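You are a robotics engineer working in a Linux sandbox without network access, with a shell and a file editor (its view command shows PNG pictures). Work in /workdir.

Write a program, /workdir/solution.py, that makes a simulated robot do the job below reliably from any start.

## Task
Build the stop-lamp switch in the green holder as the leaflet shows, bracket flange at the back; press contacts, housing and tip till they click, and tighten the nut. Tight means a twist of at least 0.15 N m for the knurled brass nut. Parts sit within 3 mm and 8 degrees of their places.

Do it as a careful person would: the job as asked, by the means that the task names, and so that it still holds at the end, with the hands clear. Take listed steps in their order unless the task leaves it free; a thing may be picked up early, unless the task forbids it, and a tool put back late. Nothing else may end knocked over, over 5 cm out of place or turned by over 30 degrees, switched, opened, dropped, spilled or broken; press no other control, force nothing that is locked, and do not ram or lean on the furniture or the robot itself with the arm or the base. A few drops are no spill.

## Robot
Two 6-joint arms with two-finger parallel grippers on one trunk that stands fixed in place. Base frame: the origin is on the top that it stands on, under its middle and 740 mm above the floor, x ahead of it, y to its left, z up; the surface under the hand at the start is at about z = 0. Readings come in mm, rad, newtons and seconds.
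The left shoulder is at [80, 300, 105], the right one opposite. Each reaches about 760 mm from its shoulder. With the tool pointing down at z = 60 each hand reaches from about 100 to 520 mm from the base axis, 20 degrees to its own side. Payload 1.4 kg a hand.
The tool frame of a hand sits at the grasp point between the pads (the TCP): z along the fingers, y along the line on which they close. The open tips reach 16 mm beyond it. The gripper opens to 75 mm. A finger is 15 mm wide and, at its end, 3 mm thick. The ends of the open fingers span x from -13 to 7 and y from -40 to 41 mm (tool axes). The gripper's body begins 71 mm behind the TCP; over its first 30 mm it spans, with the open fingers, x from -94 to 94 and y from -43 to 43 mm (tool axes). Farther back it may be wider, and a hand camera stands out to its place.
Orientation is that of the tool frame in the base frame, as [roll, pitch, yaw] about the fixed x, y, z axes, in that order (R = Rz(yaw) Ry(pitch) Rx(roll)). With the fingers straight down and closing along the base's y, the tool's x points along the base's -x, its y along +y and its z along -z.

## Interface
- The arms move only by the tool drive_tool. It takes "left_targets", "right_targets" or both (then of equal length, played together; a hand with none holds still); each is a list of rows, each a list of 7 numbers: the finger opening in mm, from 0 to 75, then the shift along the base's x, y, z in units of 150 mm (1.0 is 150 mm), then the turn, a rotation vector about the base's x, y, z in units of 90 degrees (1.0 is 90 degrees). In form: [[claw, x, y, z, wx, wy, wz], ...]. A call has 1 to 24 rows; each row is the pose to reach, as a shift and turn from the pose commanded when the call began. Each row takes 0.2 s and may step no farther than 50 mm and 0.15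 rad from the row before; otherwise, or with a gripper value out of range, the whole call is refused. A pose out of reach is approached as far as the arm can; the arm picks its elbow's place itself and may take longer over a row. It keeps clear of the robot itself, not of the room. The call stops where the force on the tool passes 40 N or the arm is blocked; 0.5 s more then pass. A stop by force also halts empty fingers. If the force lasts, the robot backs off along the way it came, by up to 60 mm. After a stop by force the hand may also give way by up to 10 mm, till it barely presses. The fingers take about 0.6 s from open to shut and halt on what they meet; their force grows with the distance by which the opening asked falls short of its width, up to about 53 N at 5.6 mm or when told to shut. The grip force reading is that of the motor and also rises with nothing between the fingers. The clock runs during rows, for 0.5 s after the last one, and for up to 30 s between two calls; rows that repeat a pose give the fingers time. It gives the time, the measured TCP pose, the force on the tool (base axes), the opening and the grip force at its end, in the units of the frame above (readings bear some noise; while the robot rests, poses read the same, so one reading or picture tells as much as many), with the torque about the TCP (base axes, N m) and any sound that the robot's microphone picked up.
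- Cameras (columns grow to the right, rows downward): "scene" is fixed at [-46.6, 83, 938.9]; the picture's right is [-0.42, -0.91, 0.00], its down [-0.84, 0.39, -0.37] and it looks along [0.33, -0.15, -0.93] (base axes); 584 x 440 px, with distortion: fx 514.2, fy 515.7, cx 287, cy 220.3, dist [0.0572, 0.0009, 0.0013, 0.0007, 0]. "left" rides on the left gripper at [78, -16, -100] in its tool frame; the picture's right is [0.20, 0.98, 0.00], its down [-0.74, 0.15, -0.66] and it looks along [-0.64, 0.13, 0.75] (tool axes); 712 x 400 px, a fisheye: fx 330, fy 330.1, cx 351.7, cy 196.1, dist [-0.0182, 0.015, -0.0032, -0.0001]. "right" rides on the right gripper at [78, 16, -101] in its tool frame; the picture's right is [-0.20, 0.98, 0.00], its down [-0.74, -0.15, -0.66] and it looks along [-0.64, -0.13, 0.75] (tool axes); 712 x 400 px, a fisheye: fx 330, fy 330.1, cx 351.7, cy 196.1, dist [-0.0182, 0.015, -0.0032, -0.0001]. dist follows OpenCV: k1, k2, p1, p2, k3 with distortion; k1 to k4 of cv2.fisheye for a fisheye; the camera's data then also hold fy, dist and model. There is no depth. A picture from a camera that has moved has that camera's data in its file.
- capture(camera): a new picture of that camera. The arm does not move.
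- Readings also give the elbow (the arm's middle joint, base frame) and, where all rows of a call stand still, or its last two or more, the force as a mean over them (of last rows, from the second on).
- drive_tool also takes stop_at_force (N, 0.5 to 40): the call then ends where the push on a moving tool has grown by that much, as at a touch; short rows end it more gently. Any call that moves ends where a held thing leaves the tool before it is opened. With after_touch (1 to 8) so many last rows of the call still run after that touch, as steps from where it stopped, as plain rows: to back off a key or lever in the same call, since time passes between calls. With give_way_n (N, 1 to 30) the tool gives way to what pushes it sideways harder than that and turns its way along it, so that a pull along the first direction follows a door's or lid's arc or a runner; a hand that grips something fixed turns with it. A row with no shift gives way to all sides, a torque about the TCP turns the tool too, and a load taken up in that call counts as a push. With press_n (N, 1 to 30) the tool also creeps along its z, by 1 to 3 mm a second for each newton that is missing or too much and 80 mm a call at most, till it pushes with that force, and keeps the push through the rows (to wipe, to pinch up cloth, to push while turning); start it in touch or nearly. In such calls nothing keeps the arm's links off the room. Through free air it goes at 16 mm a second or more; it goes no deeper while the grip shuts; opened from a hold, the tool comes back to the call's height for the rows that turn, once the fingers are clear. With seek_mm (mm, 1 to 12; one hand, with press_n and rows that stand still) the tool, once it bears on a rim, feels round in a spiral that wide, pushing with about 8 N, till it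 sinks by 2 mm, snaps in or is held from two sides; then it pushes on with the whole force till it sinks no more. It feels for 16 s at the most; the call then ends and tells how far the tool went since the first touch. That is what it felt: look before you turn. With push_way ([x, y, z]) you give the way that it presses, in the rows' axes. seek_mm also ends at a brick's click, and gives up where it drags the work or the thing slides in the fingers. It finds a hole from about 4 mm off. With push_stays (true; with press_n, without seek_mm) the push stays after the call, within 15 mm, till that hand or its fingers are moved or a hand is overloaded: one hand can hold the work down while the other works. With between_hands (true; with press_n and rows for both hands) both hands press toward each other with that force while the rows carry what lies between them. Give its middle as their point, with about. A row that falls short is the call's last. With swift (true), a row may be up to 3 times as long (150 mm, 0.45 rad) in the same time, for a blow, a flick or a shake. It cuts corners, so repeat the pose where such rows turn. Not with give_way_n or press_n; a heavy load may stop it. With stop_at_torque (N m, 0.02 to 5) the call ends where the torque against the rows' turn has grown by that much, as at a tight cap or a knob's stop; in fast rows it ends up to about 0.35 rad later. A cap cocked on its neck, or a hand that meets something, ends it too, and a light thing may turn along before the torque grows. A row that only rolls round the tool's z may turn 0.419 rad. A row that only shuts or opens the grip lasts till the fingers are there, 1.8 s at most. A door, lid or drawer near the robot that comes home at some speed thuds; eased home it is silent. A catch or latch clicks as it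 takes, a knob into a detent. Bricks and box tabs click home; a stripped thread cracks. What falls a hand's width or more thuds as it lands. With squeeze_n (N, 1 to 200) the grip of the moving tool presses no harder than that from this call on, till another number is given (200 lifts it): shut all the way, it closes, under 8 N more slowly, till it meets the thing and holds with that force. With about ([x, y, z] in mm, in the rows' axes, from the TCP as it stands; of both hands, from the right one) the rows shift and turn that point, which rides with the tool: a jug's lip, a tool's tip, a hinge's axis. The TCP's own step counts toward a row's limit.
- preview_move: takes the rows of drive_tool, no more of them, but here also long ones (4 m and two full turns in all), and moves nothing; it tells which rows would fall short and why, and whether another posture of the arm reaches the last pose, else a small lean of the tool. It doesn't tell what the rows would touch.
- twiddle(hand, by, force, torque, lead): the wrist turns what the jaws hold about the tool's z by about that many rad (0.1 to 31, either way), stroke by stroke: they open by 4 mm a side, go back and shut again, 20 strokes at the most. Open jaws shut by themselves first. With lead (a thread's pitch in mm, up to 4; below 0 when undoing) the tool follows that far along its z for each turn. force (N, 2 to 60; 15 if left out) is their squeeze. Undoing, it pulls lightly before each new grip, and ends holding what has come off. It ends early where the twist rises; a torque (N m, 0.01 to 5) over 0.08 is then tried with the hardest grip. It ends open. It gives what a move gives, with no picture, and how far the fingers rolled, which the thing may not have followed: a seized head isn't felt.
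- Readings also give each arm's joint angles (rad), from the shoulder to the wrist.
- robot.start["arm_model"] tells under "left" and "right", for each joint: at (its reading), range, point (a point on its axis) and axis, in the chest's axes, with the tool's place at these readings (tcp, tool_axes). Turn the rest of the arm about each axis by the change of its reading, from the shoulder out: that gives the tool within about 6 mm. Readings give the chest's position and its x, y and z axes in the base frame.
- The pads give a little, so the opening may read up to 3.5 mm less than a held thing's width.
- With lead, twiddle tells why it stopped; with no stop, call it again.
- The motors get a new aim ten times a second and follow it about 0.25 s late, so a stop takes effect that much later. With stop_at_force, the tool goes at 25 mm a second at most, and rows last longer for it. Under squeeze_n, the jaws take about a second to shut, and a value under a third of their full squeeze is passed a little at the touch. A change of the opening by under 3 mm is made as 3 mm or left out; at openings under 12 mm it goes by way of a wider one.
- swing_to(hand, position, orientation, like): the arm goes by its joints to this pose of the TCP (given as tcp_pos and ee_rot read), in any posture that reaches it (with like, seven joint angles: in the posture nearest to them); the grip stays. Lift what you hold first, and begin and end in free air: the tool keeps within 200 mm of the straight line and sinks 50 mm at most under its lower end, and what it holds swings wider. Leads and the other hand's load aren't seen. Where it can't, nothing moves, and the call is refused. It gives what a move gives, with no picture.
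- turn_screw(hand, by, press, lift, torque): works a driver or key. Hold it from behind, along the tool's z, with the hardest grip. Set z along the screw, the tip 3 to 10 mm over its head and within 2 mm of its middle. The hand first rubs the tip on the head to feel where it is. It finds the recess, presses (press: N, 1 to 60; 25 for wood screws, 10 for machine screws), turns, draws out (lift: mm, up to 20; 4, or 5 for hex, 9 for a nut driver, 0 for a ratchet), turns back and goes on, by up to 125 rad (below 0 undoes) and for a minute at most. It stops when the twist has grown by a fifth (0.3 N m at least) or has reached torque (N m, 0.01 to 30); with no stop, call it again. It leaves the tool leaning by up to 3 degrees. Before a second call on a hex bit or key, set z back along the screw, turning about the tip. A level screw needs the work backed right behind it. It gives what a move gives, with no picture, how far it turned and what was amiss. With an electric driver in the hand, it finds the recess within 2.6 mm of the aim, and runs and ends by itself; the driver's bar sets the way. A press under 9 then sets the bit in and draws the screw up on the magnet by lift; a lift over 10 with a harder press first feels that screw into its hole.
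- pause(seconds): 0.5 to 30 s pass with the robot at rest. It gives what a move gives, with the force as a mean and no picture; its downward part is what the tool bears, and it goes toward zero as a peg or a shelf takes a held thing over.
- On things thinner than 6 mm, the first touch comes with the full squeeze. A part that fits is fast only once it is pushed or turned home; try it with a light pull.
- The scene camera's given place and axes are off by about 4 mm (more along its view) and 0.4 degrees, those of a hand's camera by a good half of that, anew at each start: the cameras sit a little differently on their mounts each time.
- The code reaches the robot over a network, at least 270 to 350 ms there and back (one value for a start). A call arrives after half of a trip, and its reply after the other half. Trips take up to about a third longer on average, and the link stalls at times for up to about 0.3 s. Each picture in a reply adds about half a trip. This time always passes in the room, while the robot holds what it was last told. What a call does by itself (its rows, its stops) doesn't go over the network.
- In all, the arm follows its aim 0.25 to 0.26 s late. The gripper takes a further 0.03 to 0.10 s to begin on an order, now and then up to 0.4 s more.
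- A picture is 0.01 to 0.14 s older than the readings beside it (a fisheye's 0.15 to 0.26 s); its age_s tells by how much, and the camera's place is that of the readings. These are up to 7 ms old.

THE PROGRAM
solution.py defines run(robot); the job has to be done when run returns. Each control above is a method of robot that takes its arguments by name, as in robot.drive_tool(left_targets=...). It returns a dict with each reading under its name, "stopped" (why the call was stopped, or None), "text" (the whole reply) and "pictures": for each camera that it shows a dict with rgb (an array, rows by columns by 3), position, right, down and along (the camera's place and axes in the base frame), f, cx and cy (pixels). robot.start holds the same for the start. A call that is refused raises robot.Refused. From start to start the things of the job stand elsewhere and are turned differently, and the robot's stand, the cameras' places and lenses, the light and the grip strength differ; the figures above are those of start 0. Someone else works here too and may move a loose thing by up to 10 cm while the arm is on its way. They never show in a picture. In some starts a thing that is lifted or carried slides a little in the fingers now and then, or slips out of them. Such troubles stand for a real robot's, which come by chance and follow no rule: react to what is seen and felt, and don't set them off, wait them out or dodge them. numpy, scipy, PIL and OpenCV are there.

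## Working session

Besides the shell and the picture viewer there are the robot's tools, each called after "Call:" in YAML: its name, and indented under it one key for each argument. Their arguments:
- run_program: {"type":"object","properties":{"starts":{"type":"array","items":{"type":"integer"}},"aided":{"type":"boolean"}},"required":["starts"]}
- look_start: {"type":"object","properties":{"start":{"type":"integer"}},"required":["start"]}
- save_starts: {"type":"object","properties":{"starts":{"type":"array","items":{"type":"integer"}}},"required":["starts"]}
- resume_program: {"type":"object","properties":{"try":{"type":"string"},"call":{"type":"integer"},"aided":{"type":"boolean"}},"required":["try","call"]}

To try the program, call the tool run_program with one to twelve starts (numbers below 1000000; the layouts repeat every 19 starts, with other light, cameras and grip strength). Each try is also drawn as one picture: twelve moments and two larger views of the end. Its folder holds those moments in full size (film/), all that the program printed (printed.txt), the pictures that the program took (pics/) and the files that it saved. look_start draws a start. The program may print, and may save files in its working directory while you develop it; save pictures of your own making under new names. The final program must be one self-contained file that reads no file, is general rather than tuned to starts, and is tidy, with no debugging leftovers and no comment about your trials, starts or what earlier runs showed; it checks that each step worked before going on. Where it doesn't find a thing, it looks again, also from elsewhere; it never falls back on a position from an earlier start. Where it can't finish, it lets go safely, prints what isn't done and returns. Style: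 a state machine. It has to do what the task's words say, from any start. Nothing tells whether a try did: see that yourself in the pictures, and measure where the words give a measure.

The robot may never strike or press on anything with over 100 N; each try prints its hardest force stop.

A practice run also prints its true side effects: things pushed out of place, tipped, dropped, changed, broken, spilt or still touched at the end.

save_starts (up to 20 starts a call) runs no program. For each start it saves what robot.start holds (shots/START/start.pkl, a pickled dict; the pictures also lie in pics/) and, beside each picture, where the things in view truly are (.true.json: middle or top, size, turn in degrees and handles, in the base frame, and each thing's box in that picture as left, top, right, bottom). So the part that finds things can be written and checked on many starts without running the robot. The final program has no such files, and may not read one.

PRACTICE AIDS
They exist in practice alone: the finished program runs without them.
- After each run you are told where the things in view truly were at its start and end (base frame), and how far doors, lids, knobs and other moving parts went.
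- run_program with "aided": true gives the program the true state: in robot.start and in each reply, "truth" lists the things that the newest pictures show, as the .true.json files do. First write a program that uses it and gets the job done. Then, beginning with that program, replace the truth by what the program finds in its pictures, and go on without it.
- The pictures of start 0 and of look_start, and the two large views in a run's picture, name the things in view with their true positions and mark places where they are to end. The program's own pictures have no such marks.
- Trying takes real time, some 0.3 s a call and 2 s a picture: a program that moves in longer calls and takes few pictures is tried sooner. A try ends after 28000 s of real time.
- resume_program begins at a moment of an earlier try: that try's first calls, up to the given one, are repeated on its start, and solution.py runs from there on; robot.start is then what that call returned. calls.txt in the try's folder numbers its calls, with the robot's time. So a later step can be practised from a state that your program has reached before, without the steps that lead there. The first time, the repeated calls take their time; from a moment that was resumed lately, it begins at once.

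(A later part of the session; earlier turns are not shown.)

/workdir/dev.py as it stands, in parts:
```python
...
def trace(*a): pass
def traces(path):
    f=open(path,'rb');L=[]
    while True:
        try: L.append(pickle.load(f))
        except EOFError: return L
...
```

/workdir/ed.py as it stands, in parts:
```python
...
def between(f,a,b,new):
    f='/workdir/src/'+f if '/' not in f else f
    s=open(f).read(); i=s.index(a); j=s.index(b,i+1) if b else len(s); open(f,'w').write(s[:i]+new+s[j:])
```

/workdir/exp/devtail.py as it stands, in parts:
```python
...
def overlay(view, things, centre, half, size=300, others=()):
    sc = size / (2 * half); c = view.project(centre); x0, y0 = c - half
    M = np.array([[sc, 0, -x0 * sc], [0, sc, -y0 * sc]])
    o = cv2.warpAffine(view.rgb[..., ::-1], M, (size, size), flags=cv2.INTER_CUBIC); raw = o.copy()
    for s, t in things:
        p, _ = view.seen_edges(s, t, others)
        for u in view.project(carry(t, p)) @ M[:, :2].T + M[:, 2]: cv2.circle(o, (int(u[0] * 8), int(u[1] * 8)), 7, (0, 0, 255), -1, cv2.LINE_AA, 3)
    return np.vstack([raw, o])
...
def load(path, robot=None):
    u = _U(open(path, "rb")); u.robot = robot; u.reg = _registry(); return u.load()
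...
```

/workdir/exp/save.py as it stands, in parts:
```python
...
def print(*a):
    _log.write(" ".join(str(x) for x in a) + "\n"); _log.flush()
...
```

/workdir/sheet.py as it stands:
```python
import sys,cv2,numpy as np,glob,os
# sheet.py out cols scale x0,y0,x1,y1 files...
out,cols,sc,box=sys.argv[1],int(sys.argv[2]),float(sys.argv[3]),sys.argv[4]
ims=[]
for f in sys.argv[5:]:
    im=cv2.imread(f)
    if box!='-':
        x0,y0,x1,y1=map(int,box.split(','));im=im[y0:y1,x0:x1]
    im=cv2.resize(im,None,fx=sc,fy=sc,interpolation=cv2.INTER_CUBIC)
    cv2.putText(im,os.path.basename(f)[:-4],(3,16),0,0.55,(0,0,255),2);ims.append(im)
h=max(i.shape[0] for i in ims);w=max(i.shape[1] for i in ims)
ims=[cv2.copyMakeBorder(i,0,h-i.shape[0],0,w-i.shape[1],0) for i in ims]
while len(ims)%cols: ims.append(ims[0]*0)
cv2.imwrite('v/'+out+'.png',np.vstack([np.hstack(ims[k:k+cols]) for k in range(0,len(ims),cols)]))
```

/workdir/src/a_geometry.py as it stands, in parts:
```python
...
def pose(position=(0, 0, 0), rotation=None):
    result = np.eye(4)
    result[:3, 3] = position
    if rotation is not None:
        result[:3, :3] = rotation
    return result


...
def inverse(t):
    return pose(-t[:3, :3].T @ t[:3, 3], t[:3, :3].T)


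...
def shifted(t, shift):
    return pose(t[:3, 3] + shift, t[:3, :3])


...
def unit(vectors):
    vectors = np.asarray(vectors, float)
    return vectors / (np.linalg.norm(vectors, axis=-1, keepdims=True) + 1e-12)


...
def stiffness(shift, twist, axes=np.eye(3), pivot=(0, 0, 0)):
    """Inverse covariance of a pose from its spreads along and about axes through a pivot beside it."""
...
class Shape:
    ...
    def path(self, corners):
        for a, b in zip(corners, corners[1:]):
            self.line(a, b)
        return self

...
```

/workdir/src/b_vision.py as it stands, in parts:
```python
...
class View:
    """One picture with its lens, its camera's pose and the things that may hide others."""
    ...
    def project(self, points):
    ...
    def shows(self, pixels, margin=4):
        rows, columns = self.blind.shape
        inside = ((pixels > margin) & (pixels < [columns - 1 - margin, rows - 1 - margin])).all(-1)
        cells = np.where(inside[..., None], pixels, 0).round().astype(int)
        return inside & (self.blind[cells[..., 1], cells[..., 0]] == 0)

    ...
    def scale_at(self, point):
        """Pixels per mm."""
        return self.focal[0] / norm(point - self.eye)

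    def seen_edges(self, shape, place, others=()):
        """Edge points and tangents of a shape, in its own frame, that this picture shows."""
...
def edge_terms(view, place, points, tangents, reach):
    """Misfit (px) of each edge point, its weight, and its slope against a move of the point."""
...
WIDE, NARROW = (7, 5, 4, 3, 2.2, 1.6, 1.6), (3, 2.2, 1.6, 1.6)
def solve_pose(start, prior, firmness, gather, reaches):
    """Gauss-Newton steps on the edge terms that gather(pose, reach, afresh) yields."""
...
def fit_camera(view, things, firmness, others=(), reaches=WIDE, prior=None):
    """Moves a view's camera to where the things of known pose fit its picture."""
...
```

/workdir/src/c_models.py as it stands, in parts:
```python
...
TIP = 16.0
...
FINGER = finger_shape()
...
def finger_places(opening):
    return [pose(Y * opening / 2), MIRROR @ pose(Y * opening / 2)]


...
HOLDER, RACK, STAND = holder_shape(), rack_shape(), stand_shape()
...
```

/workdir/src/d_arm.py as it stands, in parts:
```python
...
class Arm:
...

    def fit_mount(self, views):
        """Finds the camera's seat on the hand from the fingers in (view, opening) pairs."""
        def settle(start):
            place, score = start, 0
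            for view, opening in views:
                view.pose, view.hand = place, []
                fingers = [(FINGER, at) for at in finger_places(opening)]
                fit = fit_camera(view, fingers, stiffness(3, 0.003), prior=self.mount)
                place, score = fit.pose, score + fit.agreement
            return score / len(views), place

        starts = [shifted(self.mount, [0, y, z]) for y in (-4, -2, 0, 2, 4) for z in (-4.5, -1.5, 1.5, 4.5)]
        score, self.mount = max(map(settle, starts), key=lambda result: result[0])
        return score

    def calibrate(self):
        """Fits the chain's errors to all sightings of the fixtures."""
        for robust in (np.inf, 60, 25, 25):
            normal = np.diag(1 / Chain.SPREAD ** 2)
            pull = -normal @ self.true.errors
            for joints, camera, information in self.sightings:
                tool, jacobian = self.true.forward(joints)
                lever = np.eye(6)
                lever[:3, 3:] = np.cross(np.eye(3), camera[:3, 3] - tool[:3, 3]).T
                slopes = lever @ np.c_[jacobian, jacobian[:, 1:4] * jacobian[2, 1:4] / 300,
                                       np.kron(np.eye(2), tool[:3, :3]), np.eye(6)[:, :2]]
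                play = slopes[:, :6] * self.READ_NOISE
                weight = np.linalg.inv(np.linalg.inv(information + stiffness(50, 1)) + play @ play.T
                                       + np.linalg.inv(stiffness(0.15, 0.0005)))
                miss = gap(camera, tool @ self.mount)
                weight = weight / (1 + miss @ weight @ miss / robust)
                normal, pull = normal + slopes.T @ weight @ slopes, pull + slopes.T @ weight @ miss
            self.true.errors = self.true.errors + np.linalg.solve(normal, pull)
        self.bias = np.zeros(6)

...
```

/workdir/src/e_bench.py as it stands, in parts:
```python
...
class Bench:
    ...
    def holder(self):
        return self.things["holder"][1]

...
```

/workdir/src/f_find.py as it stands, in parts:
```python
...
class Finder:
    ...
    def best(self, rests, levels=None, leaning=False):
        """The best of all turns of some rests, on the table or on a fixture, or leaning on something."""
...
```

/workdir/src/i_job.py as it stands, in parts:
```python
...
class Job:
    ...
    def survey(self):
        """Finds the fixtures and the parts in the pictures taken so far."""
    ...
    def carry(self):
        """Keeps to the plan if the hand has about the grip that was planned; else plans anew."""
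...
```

View /workdir/v/a.png

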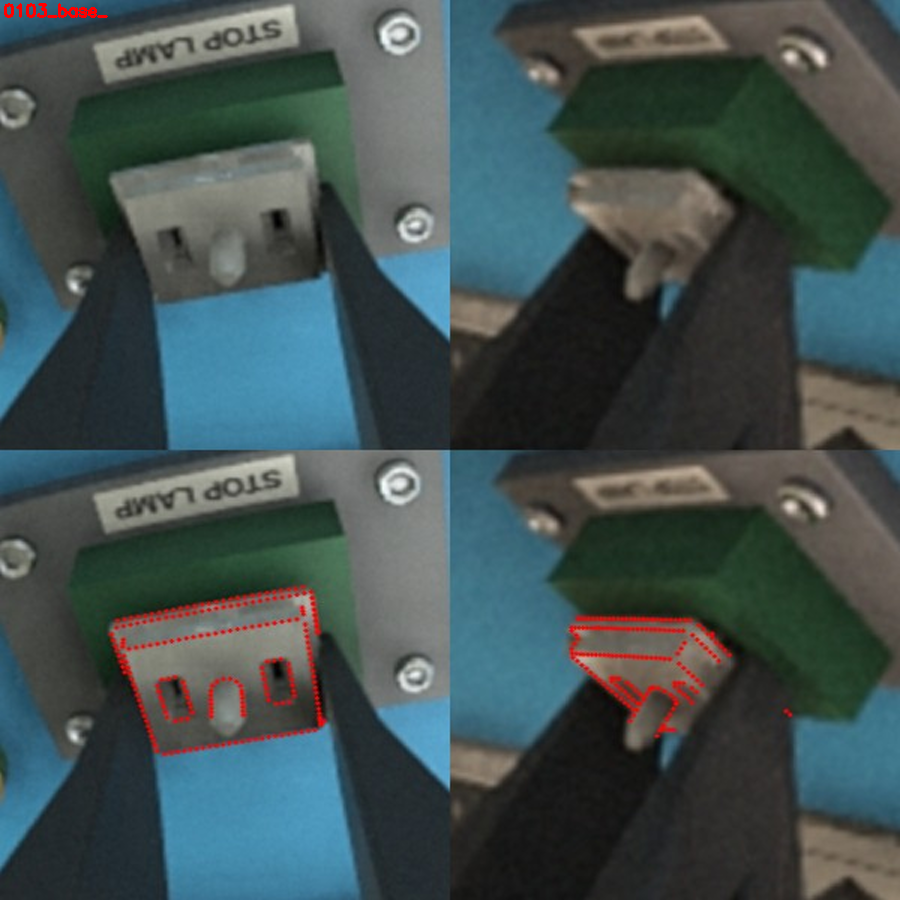

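```bash
cd /workdir && cat > t4.py <<'E'
from dev import *
for run,lo,hi in (("23",112,122),("21",138,146),("20",99,105)):
    L=traces(f"runs/021_start{run}/trace.pkl")
    print(run)
    for t in L:
        if lo<=t['call']<=hi:
            r=t['reply']; print(t['call'],t['side'],r['right_tcp_pos'],r['right_contact_force'],r['right_wrist_torque'],'| L',r['left_tcp_pos'],r['left_contact_force'],((t['batch'][-1]-t['read'])*1e3).round(0))
print(r['text'])
E
python3 t4.py; python3 sheet.py a 2 1.3 - runs/021_start20/snap/*base_check.jpg runs/021_start21/snap/0109_base_check.jpg
```

```text
23
112 right [315.8, -65.0, 54.1] [-0.7, -0.2, 0.7] [-0.03, 0.01, 0.0] | L [302.9, 46.4, 74.7] [-0.6, -0.4, -0.4] [  1.   1.   6. -11.  -6.   8.]
113 right [316.0, -65.2, 52.2] [0.1, 0.9, 1.0] [0.04, 0.04, -0.02] | L [302.9, 46.4, 74.7] [1.4, 0.5, 0.3] [-2.  2.  1. -5.  7.  6.]
114 right [316.1, -65.4, 51.0] [0.9, 1.1, 2.2] [-0.04, 0.04, -0.01] | L [302.9, 46.4, 74.7] [0.1, -0.9, -0.4] [-1.  3. -0. -5.  7.  3.]
115 right [316.1, -65.4, 50.6] [-0.5, 0.7, 2.3] [-0.02, 0.04, 0.04] | L [302.9, 46.4, 74.7] [0.2, -0.4, 0.0] [-1.  3.  3. -9.  8.  4.]
116 right [315.8, -65.3, 49.4] [-1.2, -0.7, 0.8] [-0.02, 0.04, 0.03] | L [302.9, 46.4, 74.7] [-0.2, 0.5, 0.3] [-1.  4.  1. -6. 10.  4.]
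117 right [316.0, -65.6, 49.0] [0.4, 0.1, 1.7] [0.0, 0.05, 0.01] | L [302.9, 46.3, 74.8] [0.4, -0.2, 0.2] [ 1.  6.  1. -8. 11.  3.]
118 right [316.1, -65.6, 47.1] [-0.6, -0.3, 1.2] [0.01, 0.08, 0.03] | L [302.9, 46.3, 74.8] [0.4, -1.0, -0.4] [ 1.  6.  0. -6. 11.  4.]
119 right [315.6, -65.2, 45.2] [0.6, 0.1, 3.7] [-0.07, 0.09, 0.05] | L [302.9, 46.3, 74.8] [-0.2, -0.2, 0.0] [-1.  8. -3. -3. 10.  3.]
120 right [315.8, -65.6, 44.7] [-0.3, 0.1, 7.5] [-0.17, 0.12, 0.02] | L [302.9, 46.3, 74.8] [0.7, 0.1, 0.0] [-0.  8.  1. -9. 11.  3.]
121 right [315.3, -65.1, 44.4] [0.6, 1.0, 10.6] [-0.34, 0.16, 0.04] | L [302.9, 46.3, 74.8] [0.2, -0.1, -0.1] [ -1.  10.   5. -14.  11.   3.]
122 right [315.4, -64.1, 75.9] [2.7, 1.4, -0.2] [-0.03, -0.05, -0.01] | L [302.9, 46.3, 74.9] [1.4, 0.6, 0.7] [-0. -8.  3.  4. -6.  3.]
21
138 right [310.4, -77.0, 66.1] [0.8, 0.7, 1.2] [-0.07, -0.06, -0.04] | L [216.1, 16.1, 73.7] [-0.8, 1.4, 0.4] [-1.  0.  5. -8. -7. -7.]
139 right [310.2, -77.1, 64.8] [-0.1, -0.9, 1.4] [-0.03, -0.02, -0.04] | L [216.4, 16.2, 73.8] [-0.6, 1.3, -0.2] [-1.  0.  4. -7. -7. -6.]
140 right [310.0, -77.6, 64.6] [1.1, 0.7, 0.1] [-0.01, 0.02, -0.04] | L [216.5, 16.2, 73.8] [-0.4, 0.9, -0.1] [  1.  -7.   4. -11.  -6.  -5.]
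141 right [310.2, -77.7, 62.2] [1.3, 3.7, 3.5] [-0.05, 0.01, 0.01] | L [216.5, 16.2, 73.8] [-0.9, 0.7, 0.2] [ 1.  0.  0. -5. -6. -4.]
142 right [310.2, -77.9, 61.8] [2.1, 2.6, 5.9] [-0.01, 0.01, -0.03] | L [216.5, 16.2, 73.8] [-0.6, 1.7, 1.2] [ 1.  3. -1. -6. -6. -1.]
143 right [310.4, -77.7, 61.5] [-2.6, -1.5, 2.3] [0.0, -0.01, -0.02] | L [216.5, 16.1, 73.8] [-1.1, 0.5, -0.2] [  1.   1.   5. -11.  -5.  -1.]
144 right [310.5, -77.8, 61.3] [-1.9, -1.6, 4.1] [-0.09, 0.04, 0.03] | L [216.6, 16.1, 73.8] [-0.7, 0.5, -0.2] [  1.   1.   8. -15.  -5.  -1.]
145 right [310.3, -77.9, 60.9] [-0.4, 1.1, 7.5] [-0.05, 0.02, 0.04] | L [216.6, 16.1, 73.8] [-0.6, 0.7, 0.0] [  2.   2.  10. -18.  -5.  -1.]
146 right [310.3, -77.4, 72.3] [-0.3, 1.5, -1.9] [0.03, -0.04, -0.03] | L [216.6, 16.1, 73.8] [-0.6, 0.0, 0.2] [-2. -6. -3.  9. -7. -7.]
20
99 right [321.3, -87.6, 46.2] [-0.7, -0.4, 1.5] [-0.01, 0.01, -0.02] | L [206.1, -19.9, 83.2] [-1.2, 0.9, 0.2] [  0.   1.   6. -11.  -8.  -8.]
100 right [321.1, -87.5, 44.0] [-0.5, 0.5, 1.4] [-0.05, 0.01, -0.02] | L [206.1, -19.9, 83.1] [-0.4, 0.9, 1.2] [-0.  2.  4. -8. -8. -8.]
101 right [321.6, -87.7, 42.6] [-0.8, -0.3, 1.0] [-0.02, -0.02, 0.0] | L [206.1, -19.9, 83.1] [-0.4, 1.7, -0.7] [  1.   0.   8. -10.  -8.  -8.]
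102 right [321.7, -87.5, 40.6] [0.3, -0.7, 1.6] [-0.04, -0.04, -0.04] | L [206.1, -19.9, 83.1] [-0.8, 1.8, 1.4] [ 0. -2.  7. -9. -8. -8.]
103 right [320.9, -87.3, 39.7] [0.3, 0.5, 4.8] [0.05, 0.07, -0.03] | L [206.1, -19.9, 83.1] [-0.3, 0.1, 0.2] [ -1.  -0.   8. -13.  -8.  -8.]
104 right [320.6, -87.1, 39.3] [0.5, 0.2, 9.4] [0.08, 0.15, -0.04] | L [206.1, -20.2, 83.3] [0.0, 1.1, 1.0] [ -2.   1.  12. -17.  -8.  -8.]
105 right [323.4, -87.5, 39.4] [3.3, 3.0, 10.3] [0.05, 0.16, -0.04] | L [206.1, -20.2, 83.3] [-0.7, 1.3, -0.6] [  2.   5.   8.  -8. -12.  -3.]
t: 200.0
left_tcp_pos: [206.1, -20.2, 83.3]
left_ee_rot: [2.508, 0.614, 1.223]
left_contact_force: [-0.7, 1.3, -0.6]
left_mean force: [-0.6, 0.63, 0.39]
left_wrist_torque: [0.03, -0.01, 0.04]
left_opening: 13.5
left_gripper_force: 0.0
left_joint angles: [1.304, -0.195, 0.0, 2.396, 0.108, 1.789, -0.503]
left_elbow: [51.8, 330.0, 363.9]
right_tcp_pos: [323.4, -87.5, 39.4]
right_ee_rot: [3.108, -0.037, -1.548]
right_contact_force: [3.3, 3.0, 10.3]
right_mean force: [2.47, 2.71, 10.59]
right_wrist_torque: [0.05, 0.16, -0.04]
right_opening: 32.9
right_gripper_force: 0.0
right_joint angles: [0.775, 0.45, 0.0, 1.621, 1.121, 1.574, -0.817]
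right_elbow: [155.9, -205.9, 343.0]
right joints allow a turn about the tool's z of: [2.967, -1.222]
chest position: [0.2, -0.1, 105.1]
chest axes: [[1.0, 0.0, 0.0001], [0.0, 1.0, 0.0], [-0.0001, 0.0, 1.0]]
```

View /workdir/v/a.png

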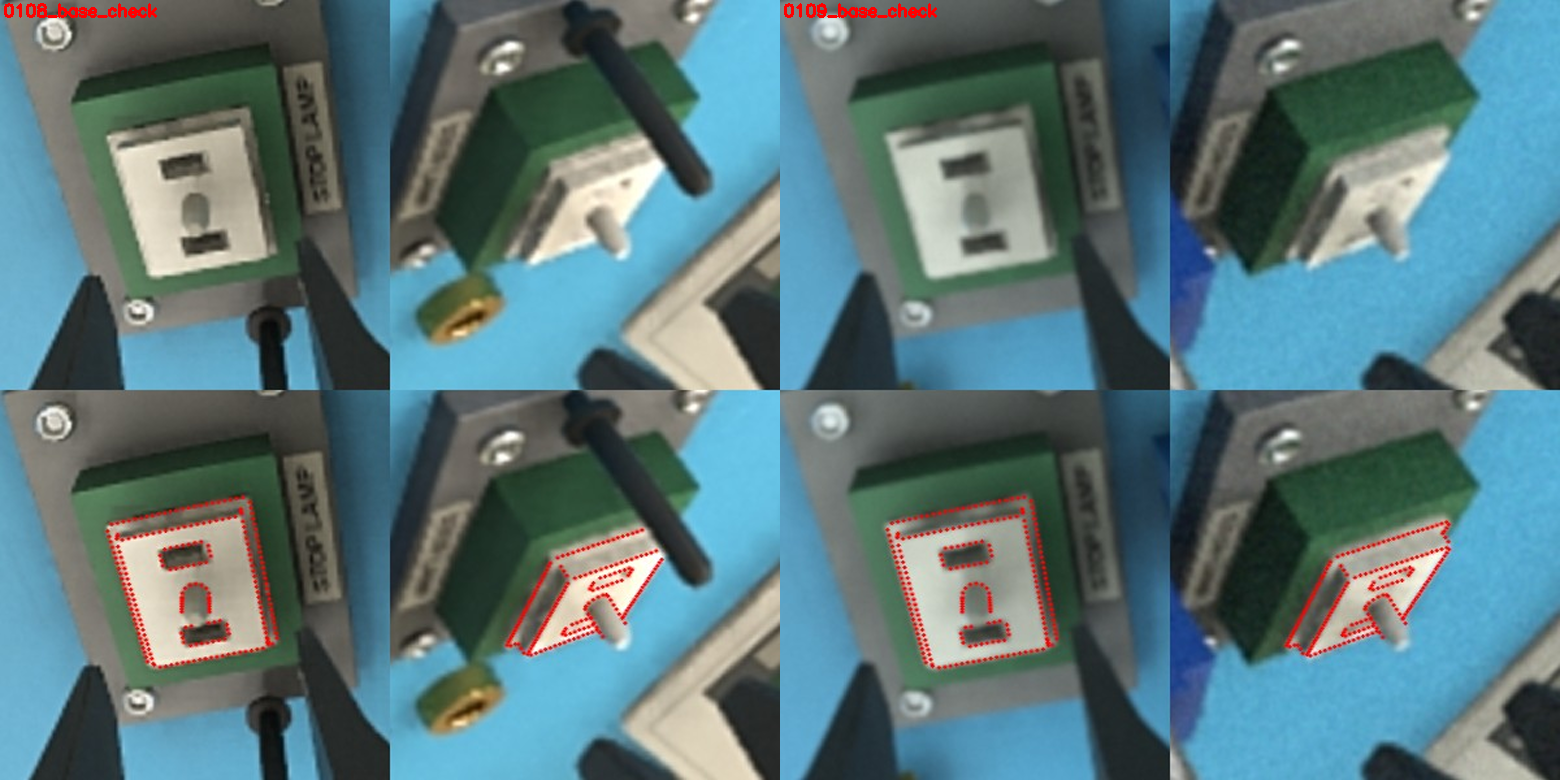

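```bash
cd /workdir && cat > t4.py <<'E'
from dev import *
L=traces(f"runs/021_start23/trace.pkl")
for t in L:
    if t['call'] in (99,100,101,146,147,190,191,208,209,228,229,266,267):
        r=t['reply']; print(t['call'],t['side'],r['right_tcp_pos'],r['right_contact_force'],r['right_wrist_torque'],'| L',r['left_tcp_pos'],r['left_contact_force'],((t['batch'][-1]-t['read'])*1e3).round(0))
class Stub:
    start=None; Refused=Exception
job=load("runs/021_start23/ck/0068_base_survey.pkl",Stub())['job']
b=job.bench
vs=sorted(job.views,key=lambda v:unit(b.holder[:3,3]-v.eye)[2])
vs=[v for v in vs if v.shows(v.project(b.holder[:3,3]+23*Z),30)][:4]
cv2.imwrite('v/a.png',np.hstack([overlay(v,[(HOLDER,b.holder)],b.holder[:3,3]+20*Z,30*v.scale_at(b.holder[:3,3]),380)[:380] for v in vs]))
E
python3 t4.py
```

```text
99 right [315.4, -64.8, 46.5] [-0.9, 0.5, 1.8] [0.0, 0.08, -0.03] | L [302.7, 46.6, 74.6] [0.3, -0.3, -0.1] [-3.  7.  0. -8.  6. -9.]
100 right [315.6, -64.9, 44.6] [-0.2, -1.6, 3.1] [-0.09, 0.11, 0.02] | L [302.7, 46.6, 74.6] [0.3, -0.8, 0.2] [-1.  7. -1. -6.  6. -9.]
101 right [316.0, -65.4, 44.2] [-1.8, -1.3, 6.4] [-0.17, 0.09, -0.02] | L [302.7, 46.6, 74.6] [0.3, -0.5, 0.2] [  1.   8.   3. -12.   6.  -8.]
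146 right [315.6, -65.1, 48.7] [-0.3, -0.5, 1.0] [0.03, 0.04, -0.02] | L [302.9, 46.0, 75.3] [0.2, -0.5, -0.2] [-1.  5.  2. -9.  6. -8.]
147 right [315.5, -65.1, 47.6] [-0.4, 0.0, 0.6] [0.02, 0.06, -0.01] | L [302.9, 46.0, 75.3] [0.6, -0.2, 0.1] [ -2.   6.   3. -11.   6.  -8.]
190 right [306.1, -59.3, 38.7] [0.3, 2.9, 5.3] [-0.02, 0.14, -0.02] | L [211.3, 20.2, 74.6] [-0.5, 1.2, -0.4] [  0.   3.   7. -14.  10.   7.]
191 right [306.3, -59.4, 38.3] [1.2, 5.7, 11.9] [0.01, 0.3, -0.1] | L [211.3, 20.2, 74.6] [-0.6, 0.8, 0.3] [ -1.   5.   8. -17.   6.   7.]
208 right [305.0, -58.6, 39.4] [0.3, -0.4, 1.1] [0.01, 0.06, 0.0] | L [211.4, 20.0, 74.6] [-0.5, -0.1, 1.3] [ 0.  8. -5. -2. 11.  6.]
209 right [305.3, -58.8, 38.8] [0.4, 1.4, 4.1] [0.06, 0.1, 0.02] | L [211.4, 20.0, 74.6] [-0.3, 0.1, 0.5] [ 0.  9. -1. -7.  9.  6.]
228 right [305.9, -59.6, 39.6] [-0.1, 0.5, 2.0] [-0.02, 0.02, -0.07] | L [211.5, 19.8, 74.7] [-0.9, -0.5, -0.3] [-2. 12. -9.  3.  6. -3.]
229 right [305.6, -59.3, 38.6] [1.4, 2.9, 6.7] [0.0, 0.18, -0.07] | L [211.5, 19.8, 74.7] [0.7, 0.3, 0.0] [-2. 13. -8. -0.  6. -4.]
266 right [311.9, -61.4, 50.0] [-0.6, -1.0, 0.7] [-0.05, 0.03, -0.02] | L [272.0, 21.7, 72.7] [0.1, 0.2, 0.4] [  0.   5.   2. -13.  -9.  -0.]
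267 right [311.6, -61.4, 48.8] [-0.6, 1.2, 6.8] [-0.09, -0.06, -0.04] | L [272.0, 21.7, 72.7] [0.0, 0.5, 1.1] [ -1.   7.   3. -15.  -9.  -1.]
```

View /workdir/v/a.png

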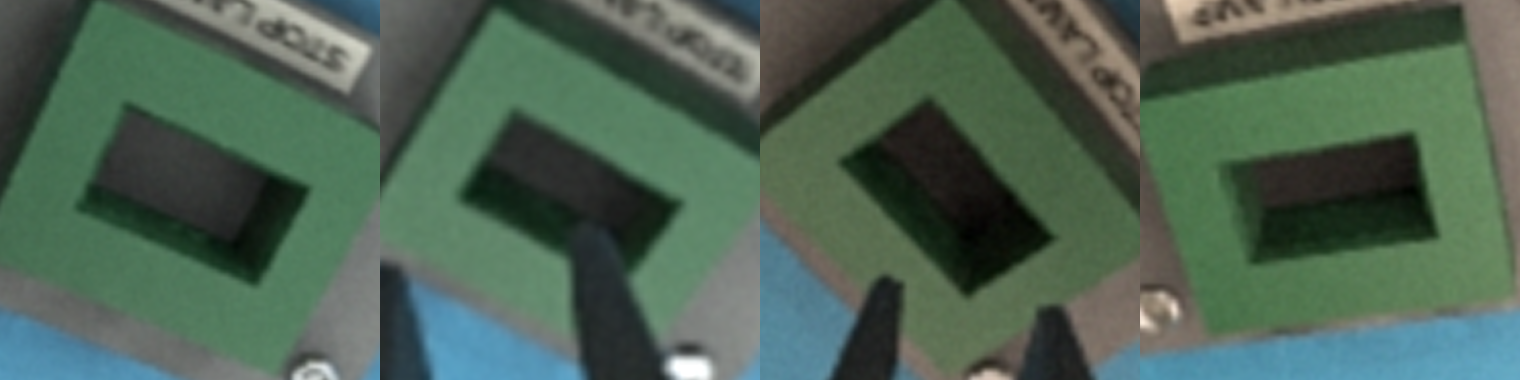

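```bash
cd /workdir && cat > t4.py <<'E'
from dev import *
import glob
ims=[]
for f in ["runs/022_start23/snap/0103_base_.pkl", "runs/021_start23/snap/0199_base_insert.pkl",glob.glob("runs/021_start20/snap/*base_insert.pkl")[0]]:
    d=load(f)
    v=d['views'][1]
    fing=v.other_hands[:2]
    c=carry(d['part'][1],10*Z)
    ims.append(overlay(v,fing,c,32*v.scale_at(c),500))
cv2.imwrite('v/a.png',np.hstack(ims))
E
python3 t4.py
```

```text
(no output)
```

View /workdir/v/a.png

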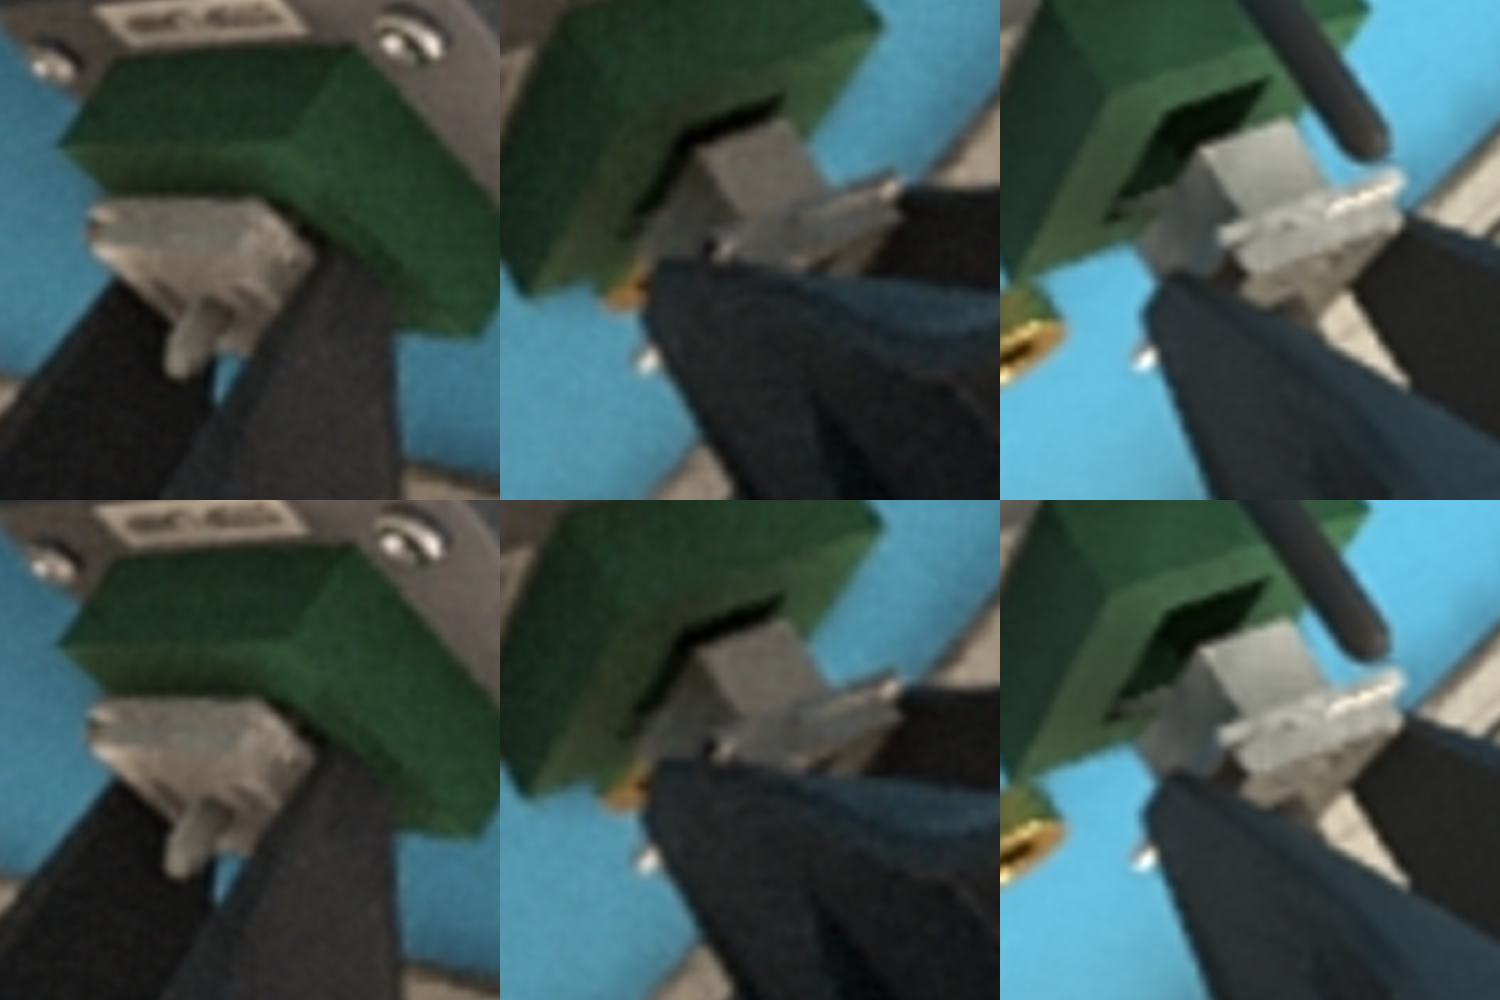

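```bash
cd /workdir && cat >> dev.py <<'E'
class Stub:
    start=None; Refused=Exception
def fingers_on(v,fing,c,half,size=450):
    im=overlay(v,[],c,half*v.scale_at(c),size)[:size].copy(); sc=size/(2*half*v.scale_at(c)); o=v.project(c)-half*v.scale_at(c)
    for s,T in fing:
        for u in (v.project(carry(T,s.points))-o)*sc: cv2.circle(im,(int(u[0]*8),int(u[1]*8)),9,(0,255,255),-1,cv2.LINE_AA,3)
    return im
E
cat > t4.py <<'E'
from dev import *
import glob
ims=[]
for f in ["runs/022_start23/snap/0103_base_.pkl", "runs/021_start23/snap/0199_base_insert.pkl",glob.glob("runs/021_start20/snap/*base_insert.pkl")[0]]:
    d=load(f)
    v=d['views'][1]
    ims.append(fingers_on(v,v.other_hands[:2],carry(d['part'][1],10*Z),32,480))
cv2.imwrite('v/a.png',np.hstack(ims))
E
python3 t4.py
```

```text
(no output)
```

View /workdir/v/a.png

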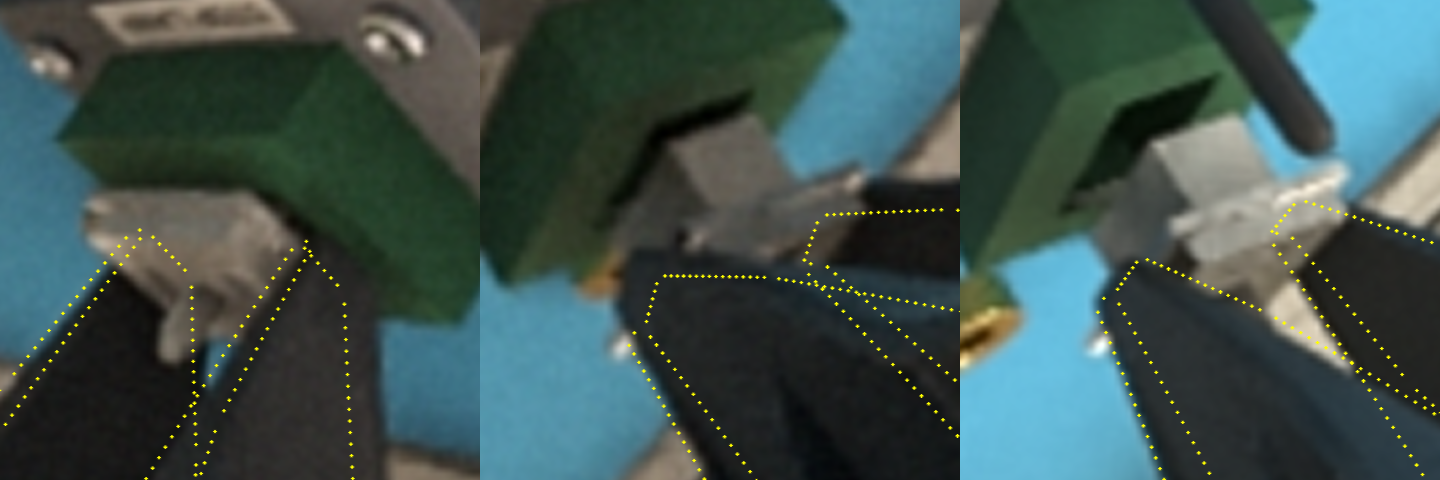

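```bash
cd /workdir && sed -n 1,400p src/b_vision.py | grep -n "^def \|^class \|    def " ; sed -n '/^def edge_terms/,/^class Search/p' src/b_vision.py; ls runs/021_start23/pics | head -8; cat runs/021_start23/pics/$(ls runs/021_start23/pics | grep json | head -1) | head -c 900
```

```text
5:def band(values, low, high, soft):
9:def tint_maps(rgb):
30:def smoothed(view):
34:class View:
37:    def __init__(self, picture):
53:    def tint(self, name):
57:    def eye(self):
60:    def project(self, points):
78:    def ray(self, pixel):
87:    def at_height(self, pixel, height):
91:    def shows(self, pixels, margin=4):
97:    def hidden(self, points, others, grow=0.8):
105:    def mask(self, things, corner=(0, 0), size=None, tint=None):
117:    def hands(self):
120:    def scale_at(self, point):
124:    def seen_edges(self, shape, place, others=()):
133:    def outline(self, place, points, tangents):
143:    def find_edges(self, pixels, normals, reach):
160:def sample(image, pixels):
166:def lonely(pixels, normals):
176:def edge_terms(view, place, points, tangents, reach):
188:class Fit:
191:    def __init__(self, place, information, agreement, count):
200:def solve_pose(start, prior, firmness, gather, reaches):
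217:def fit_thing(views, shape, start, firmness, others=(), reaches=WIDE, prior=None):
221:    def gather(place, reach, afresh):
229:def fit_camera(view, things, firmness, others=(), reaches=WIDE, prior=None):
233:    def gather(place, reach, afresh):
247:class Search:
252:    def __init__(self, view, pixel, radius, span):
268:    def cut(self, image, border=cv2.BORDER_CONSTANT):
273:    def total(self, maps, pixels, weights):
283:    def edge_scores(self, shape, place, most=160):
292:    def fill_scores(self, shape, place, tint, colour, open_view):
303:    def peak(self, scores):
308:class Probe:
311:    def __init__(self, view, kind, place, others, reach):
329:    def scores(self, steps, soft=False):
335:def hunt(views, kind, prior, firmness, others=()):
351:def colour_share(views, kind, place, others):
362:def span_in(view, shape, place):
368:def aim_camera(view, shape, place, radius, rolls):
def edge_terms(view, place, points, tangents, reach):
    """Misfit (px) of each edge point, its weight, and its slope against a move of the point."""
    pixels, normals, length = view.outline(place, points, tangents)
    offsets, contrast = view.find_edges(pixels, normals, reach)
    world = carry(place, points)
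    slopes = np.stack([((view.project(world + 0.05 * axis) - pixels) * normals).sum(axis=1) * 20
                       for axis in (X, Y, Z)], axis=1)
    clear = ((contrast - 3) / 9).clip(0, 1)
    weights = clear * length * lonely(pixels, normals) / (1 + np.square(offsets / (0.3 * reach))) ** 2
    return world, offsets, weights, slopes, clear


class Fit:
    """The outcome of a fit: the pose, what the edges alone tell of it and how well they agree."""

    def __init__(self, place, information, agreement, count):
        self.pose, self.information = place, information
        self.agreement, self.count = agreement, count


EDGE_NOISE = 0.9
WIDE, NARROW = (7, 5, 4, 3, 2.2, 1.6, 1.6), (3, 2.2, 1.6, 1.6)


def solve_pose(start, prior, firmness, gather, reaches):
    """Gauss-Newton steps on the edge terms that gather(pose, reach, afresh) yields."""
    place, information, agreement, count = start, np.zeros((6, 6)), 0.0, 0
    for index, reach in enumerate(reaches):
        terms = gather(place, reach, index % 2 == 0)
        if not terms:
            break
        world, offsets, weights, slopes, clear = (np.concatenate(t) for t in zip(*terms))
        rows = np.c_[slopes, np.cross(world - place[:3, 3], slopes)]
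        scale = 1 / (EDGE_NOISE * max(1, reach / 2)) ** 2
        information = scale * (rows.T * weights) @ rows
        pull = scale * (rows.T * weights) @ offsets - firmness @ gap(place, prior)
        place = nudged(place, np.linalg.solve(information + firmness, pull))
        agreement, count = float(np.mean(clear * (np.abs(offsets) < 0.8))), len(offsets)
    return Fit(place, information, agreement, count)


def fit_thing(views, shape, start, firmness, others=(), reaches=WIDE, prior=None):
    """The pose of a shape in pictures whose cameras' poses are known."""
    seen = []

    def gather(place, reach, afresh):
        if afresh:
            seen[:] = [(view, view.seen_edges(shape, place, others)) for view in views]
        return [edge_terms(view, place, *edges, reach) for view, edges in seen if len(edges[0]) > 3]

    return solve_pose(start, start if prior is None else prior, firmness, gather, reaches)


def fit_camera(view, things, firmness, others=(), reaches=WIDE, prior=None):
    """Moves a view's camera to where the things of known pose fit its picture."""
    seen = []

    def gather(place, reach, afresh):
        view.pose = place
        if afresh:
            seen[:] = [(at, view.seen_edges(shape, at, [t for t in things if t[1] is not at]
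                                            + list(others))) for shape, at in things]
        terms = [edge_terms(view, at, *edges, reach) for at, edges in seen if len(edges[0]) > 3]
        return [(world, offsets, weights, -slopes, clear)
                for world, offsets, weights, slopes, clear in terms]

    fit = solve_pose(view.pose, view.pose if prior is None else prior, firmness, gather, reaches)
    view.pose = fit.pose
    return fit


class Search:
000_left.json
000_left.png
000_right.json
000_right.png
000_scene.json
000_scene.png
002_right.json
002_right.png
{"position": [320.0, 281.8, 218.0], "right": [-0.2129, 0.977, -0.0097], "down": [0.7332, 0.1663, 0.6594], "along": [0.6459, 0.1333, -0.7517], "f": 330.0, "cx": 351.7, "cy": 196.1, "fy": 330.1, "dist": [-0.0182, 0.015, -0.0032, -0.0001], "model": "fisheye", "age_s": 0.221}
```

```bash
cd /workdir && cat >> dev.py <<'E'
from PIL import Image
def pic(path):
    d=json.load(open(path.replace('.png','.json'))); d['rgb']=np.array(Image.open(path).convert('RGB')); return View(d)
E
cat > t4.py <<'E'
from dev import *
import glob
ims=[]
for s in (23,21,20):
    job=load(f"runs/021_start{s}/ck/0000_base_set_up.pkl",Stub())['job'];arm=job.bench.right
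    L=traces(f"runs/021_start{s}/trace.pkl")
    vs=[(pic(f"runs/021_start{s}/pics/000_right.png"),75.1),(pic(f"runs/021_start{s}/pics/002_right.png"),L[0]['reply']['right_opening'])]
    print(s,[ (v.focal,v.middle,o) for v,o in vs])
    m0=arm.mount.copy(); res=[]
    ray=unit(np.array([0,0,16])-m0[:3,3])
    for d in (-9,-6,-3,0,3,6,9):
      for y in (-2,2):
        for z in (-3,0,3):
          place,score=shifted(m0,d*ray+[0,y,z]),0
          for view,opening in vs:
            view.pose,view.hand=place,[]
            fit=fit_camera(view,[(FINGER,at) for at in finger_places(opening)],stiffness(6,0.003),prior=m0)
            place,score=fit.pose,score+fit.agreement
          res.append((round(score/2,3),tuple(place[:3,3].round(1)),d))
    for r in sorted(res)[::-1][:40:4]: print(r[0],np.array(r[1]),r[2])
    arm.fit_mount(vs)
    for view,opening in vs:
        view.pose=arm.mount
    if s!=21:
      row=[]
      for (view,opening),cs in zip(vs,([(0,-40,8),(0,40,8)],[(0,0,8)])):
        for c in cs: row.append(fingers_on(view,[(FINGER,at) for at in finger_places(opening)],np.array(c,float),20,450))
      ims.append(np.hstack(row))
cv2.imwrite('v/a.png',np.vstack(ims))
E
python3 t4.py
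```

```text
23 [(array([330. , 330.1]), array([351.7, 196.1]), 75.1), (array([330. , 330.1]), array([351.7, 196.1]), 13.9)]
0.711 [  79.1   15.6 -101.8] -6
0.711 [  79.    15.6 -101.8] -9
0.708 [  79.    15.6 -101.8] -9
0.583 [  79.2   15.6 -102. ] -9
0.577 [  79.2   15.6 -102. ] -9
0.562 [  78.9   15.6 -101.5] 3
0.541 [  79.1   15.6 -101.8] 0
0.536 [  79.1   15.6 -101.9] -3
0.528 [  79.3   15.6 -102.2] 6
0.345 [  78.7   15.5 -101.2] 9
21 [(array([330. , 330.1]), array([351.7, 196.1]), 75.1), (array([330. , 330.1]), array([351.7, 196.1]), 13.9)]
0.68 [  77.1   15.7 -101. ] -6
0.676 [  77.1   15.7 -101.1] 0
0.674 [  77.1   15.7 -101.1] 6
0.672 [  77.1   15.7 -101.1] -3
0.648 [  77.1   15.7 -101.1] 6
0.558 [  77.1   15.7 -101.1] 3
0.556 [  77.1   15.7 -101.1] 3
0.552 [  77.1   15.7 -101.1] 0
0.545 [  77.2   15.8 -101.2] -9
0.53 [  77.1   15.7 -101.1] -9
20 [(array([330. , 330.1]), array([351.7, 196.1]), 75.1), (array([330. , 330.1]), array([351.7, 196.1]), 13.9)]
0.742 [ 73.5  15.  -95.2] 6
0.737 [ 73.5  15.  -95.2] 9
0.597 [ 73.5  15.  -95.2] 9
0.577 [ 73.5  15.  -95.2] 6
0.573 [ 73.6  15.  -95.3] -3
0.566 [ 73.6  15.1 -95.1] 3
0.565 [ 73.6  15.  -95.3] -3
0.563 [ 73.6  15.  -95.2] 3
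0.492 [ 73.5  15.  -95.2] -3
0.418 [ 74.   15.5 -95.5] -9
```

View /workdir/v/a.png

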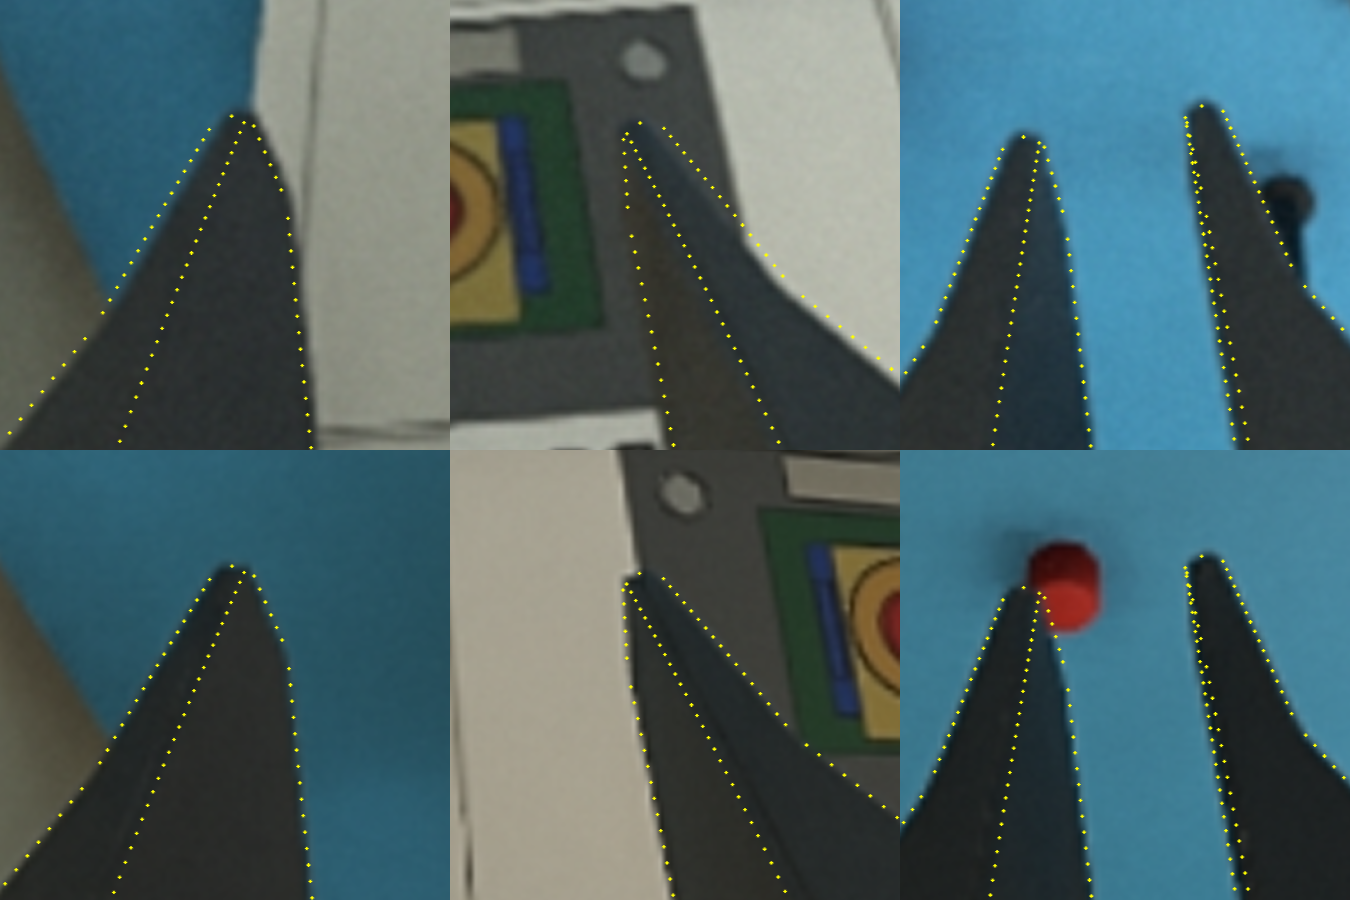

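```bash
cd /workdir && cat ed.py; cat > p.py <<'E'
from ed import *
between('src/d_arm.py','    def fit_mount(self, views):','    def calibrate(self):','''    def fit_mount(self, views):
        """Finds the camera's seat on the hand from the fingers in (view, opening) pairs."""
        def gather(place, reach, afresh):
            terms = []
            for view, opening in views:
                view.pose, view.hand = place, []
                fingers = [(FINGER, at) for at in finger_places(opening)]
                for (_, at), other in zip(fingers, fingers[::-1]):
                    world, offsets, weights, slopes, clear = edge_terms(view, at, *view.seen_edges(FINGER, at, [other]), reach)
                    terms.append((world, offsets, weights, -slopes, clear))
            return terms

        ray = unit(TIP * Z - self.mount[:3, 3])
        starts = [shifted(self.mount, depth * ray + [0, y, z])
                  for depth in (-7, 0, 7) for y in (-3, 0, 3) for z in (-4, 0, 4)]
        fit = max((solve_pose(start, self.mount, stiffness(5, 0.003), gather, WIDE) for start in starts),
                  key=lambda fit: fit.agreement)
        self.mount = fit.pose
        return fit.agreement

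''')
E
python3 p.py; cat > t4.py <<'E'
from dev import *
import glob
for s in range(20,26):
    job=load(f"runs/021_start{s}/ck/0000_base_set_up.pkl",Stub())['job'];arm=job.bench.right
    old=load(sorted(glob.glob(f"runs/021_start{s}/ck/*survey.pkl"))[0],Stub())['job'].bench.right.mount
    L=traces(f"runs/021_start{s}/trace.pkl")
    vs=[(pic(f"runs/021_start{s}/pics/000_right.png"),75.1),(pic(f"runs/021_start{s}/pics/002_right.png"),L[0]['reply']['right_opening'])]
    sc=arm.fit_mount(vs)
    print(s,round(sc,2),old[:3,3],arm.mount[:3,3],'tips move',(carry(old@inverse(arm.mount),TIP*Z)-TIP*Z))
    # cross check
    out=[]
    for f in sorted(glob.glob(f"runs/021_start{s}/snap/*_insert.pkl"))[:30:3]:
        d=load(f)
        if len(d['views'])<2: continue
        vr,vl=d['views']; fing=vl.other_hands[:2]; vl.other_hands=[]
        tool=vr.pose@inverse(old); op=2*carry(inverse(tool),fing[0][1][:3,3])[1]
        ray=unit(carry(tool,TIP*Z)-vr.eye); best=[]
        for depth in np.arange(-8,8.1,0.5):
            tot=0;n=0
            for k in (0,1):
                at=shifted(fing[k][1],depth*ray); e=vl.seen_edges(FINGER,at,[(FINGER,shifted(fing[1-k][1],depth*ray)),d['part']])
                if len(e[0])>3:
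                    w,off,wt,sl,cl=edge_terms(vl,at,*e,1.6); tot+=(cl*(np.abs(off)<.8)).sum(); n+=len(off)
            best.append((round(tot/max(n,1),2),depth))
        out.append(max(best))
    print('   cross depth',[(float(a),float(b)) for a,b in out],'new',round(float((carry(old@inverse(arm.mount),TIP*Z)-TIP*Z)@unit(TIP*Z-old[:3,3])),1))
E
python3 t4.py
```

```text
def sub(f,a,b,c=1):
    f='/workdir/src/'+f if '/' not in f else f
    s=open(f).read(); assert a in s,(f,a); open(f,'w').write(s.replace(a,b,c))
def between(f,a,b,new):
    f='/workdir/src/'+f if '/' not in f else f
    s=open(f).read(); i=s.index(a); j=s.index(b,i+1) if b else len(s); open(f,'w').write(s[:i]+new+s[j:])
20 0.74 [ 74.05  15.07 -96.08] [ 73.9   14.95 -96.16] tips move [-0.06 -0.06 -0.09]
   cross depth [(0.800000011920929, -1.5), (0.0, 8.0), (0.5099999904632568, 1.5), (0.7400000095367432, 0.5), (0.7400000095367432, -0.5), (0.6700000166893005, 0.5), (0.7799999713897705, -0.5), (0.8899999856948853, 0.5), (0.6100000143051147, 2.5), (0.7599999904632568, 1.5)] new -0.0
21 0.67 [  76.92   15.66 -100.79] [  76.58   15.78 -100.68] tips move [ 0.04  0.   -0.29]
   cross depth [(0.7599999904632568, -1.5), (0.6800000071525574, -1.0), (0.6899999976158142, -1.0)] new -0.3
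22 0.7 [ 81.08  18.79 -98.91] [ 81.28  18.91 -99.58] tips move [-0.43 -0.11  0.5 ]
   cross depth [(0.6399999856948853, 0.5)] new 0.7
23 0.69 [  78.33   15.51 -100.53] [  79.81   15.79 -103.2 ] tips move [-1.57 -0.39  2.59]
   cross depth [(0.6200000047683716, 2.0), (0.6499999761581421, 2.5), (0.550000011920929, 4.0)] new 3.0
24 0.7 [  78.8    15.93 -100.12] [  79.8    16.18 -101.8 ] tips move [-1.01 -0.22  1.68]
   cross depth [(0.7400000095367432, 1.0), (1.0, 5.0), (0.8600000143051147, 1.5), (0.46000000834465027, 4.0), (0.5799999833106995, 1.0)] new 2.0
25 0.71 [  78.37   17.34 -100.82] [  79.22   17.49 -102.56] tips move [-1.03 -0.18  1.62]
   cross depth [(0.6600000262260437, 1.5), (0.8399999737739563, -0.5), (0.8700000047683716, 0.0), (0.4399999976158142, 1.5)] new 1.9
```

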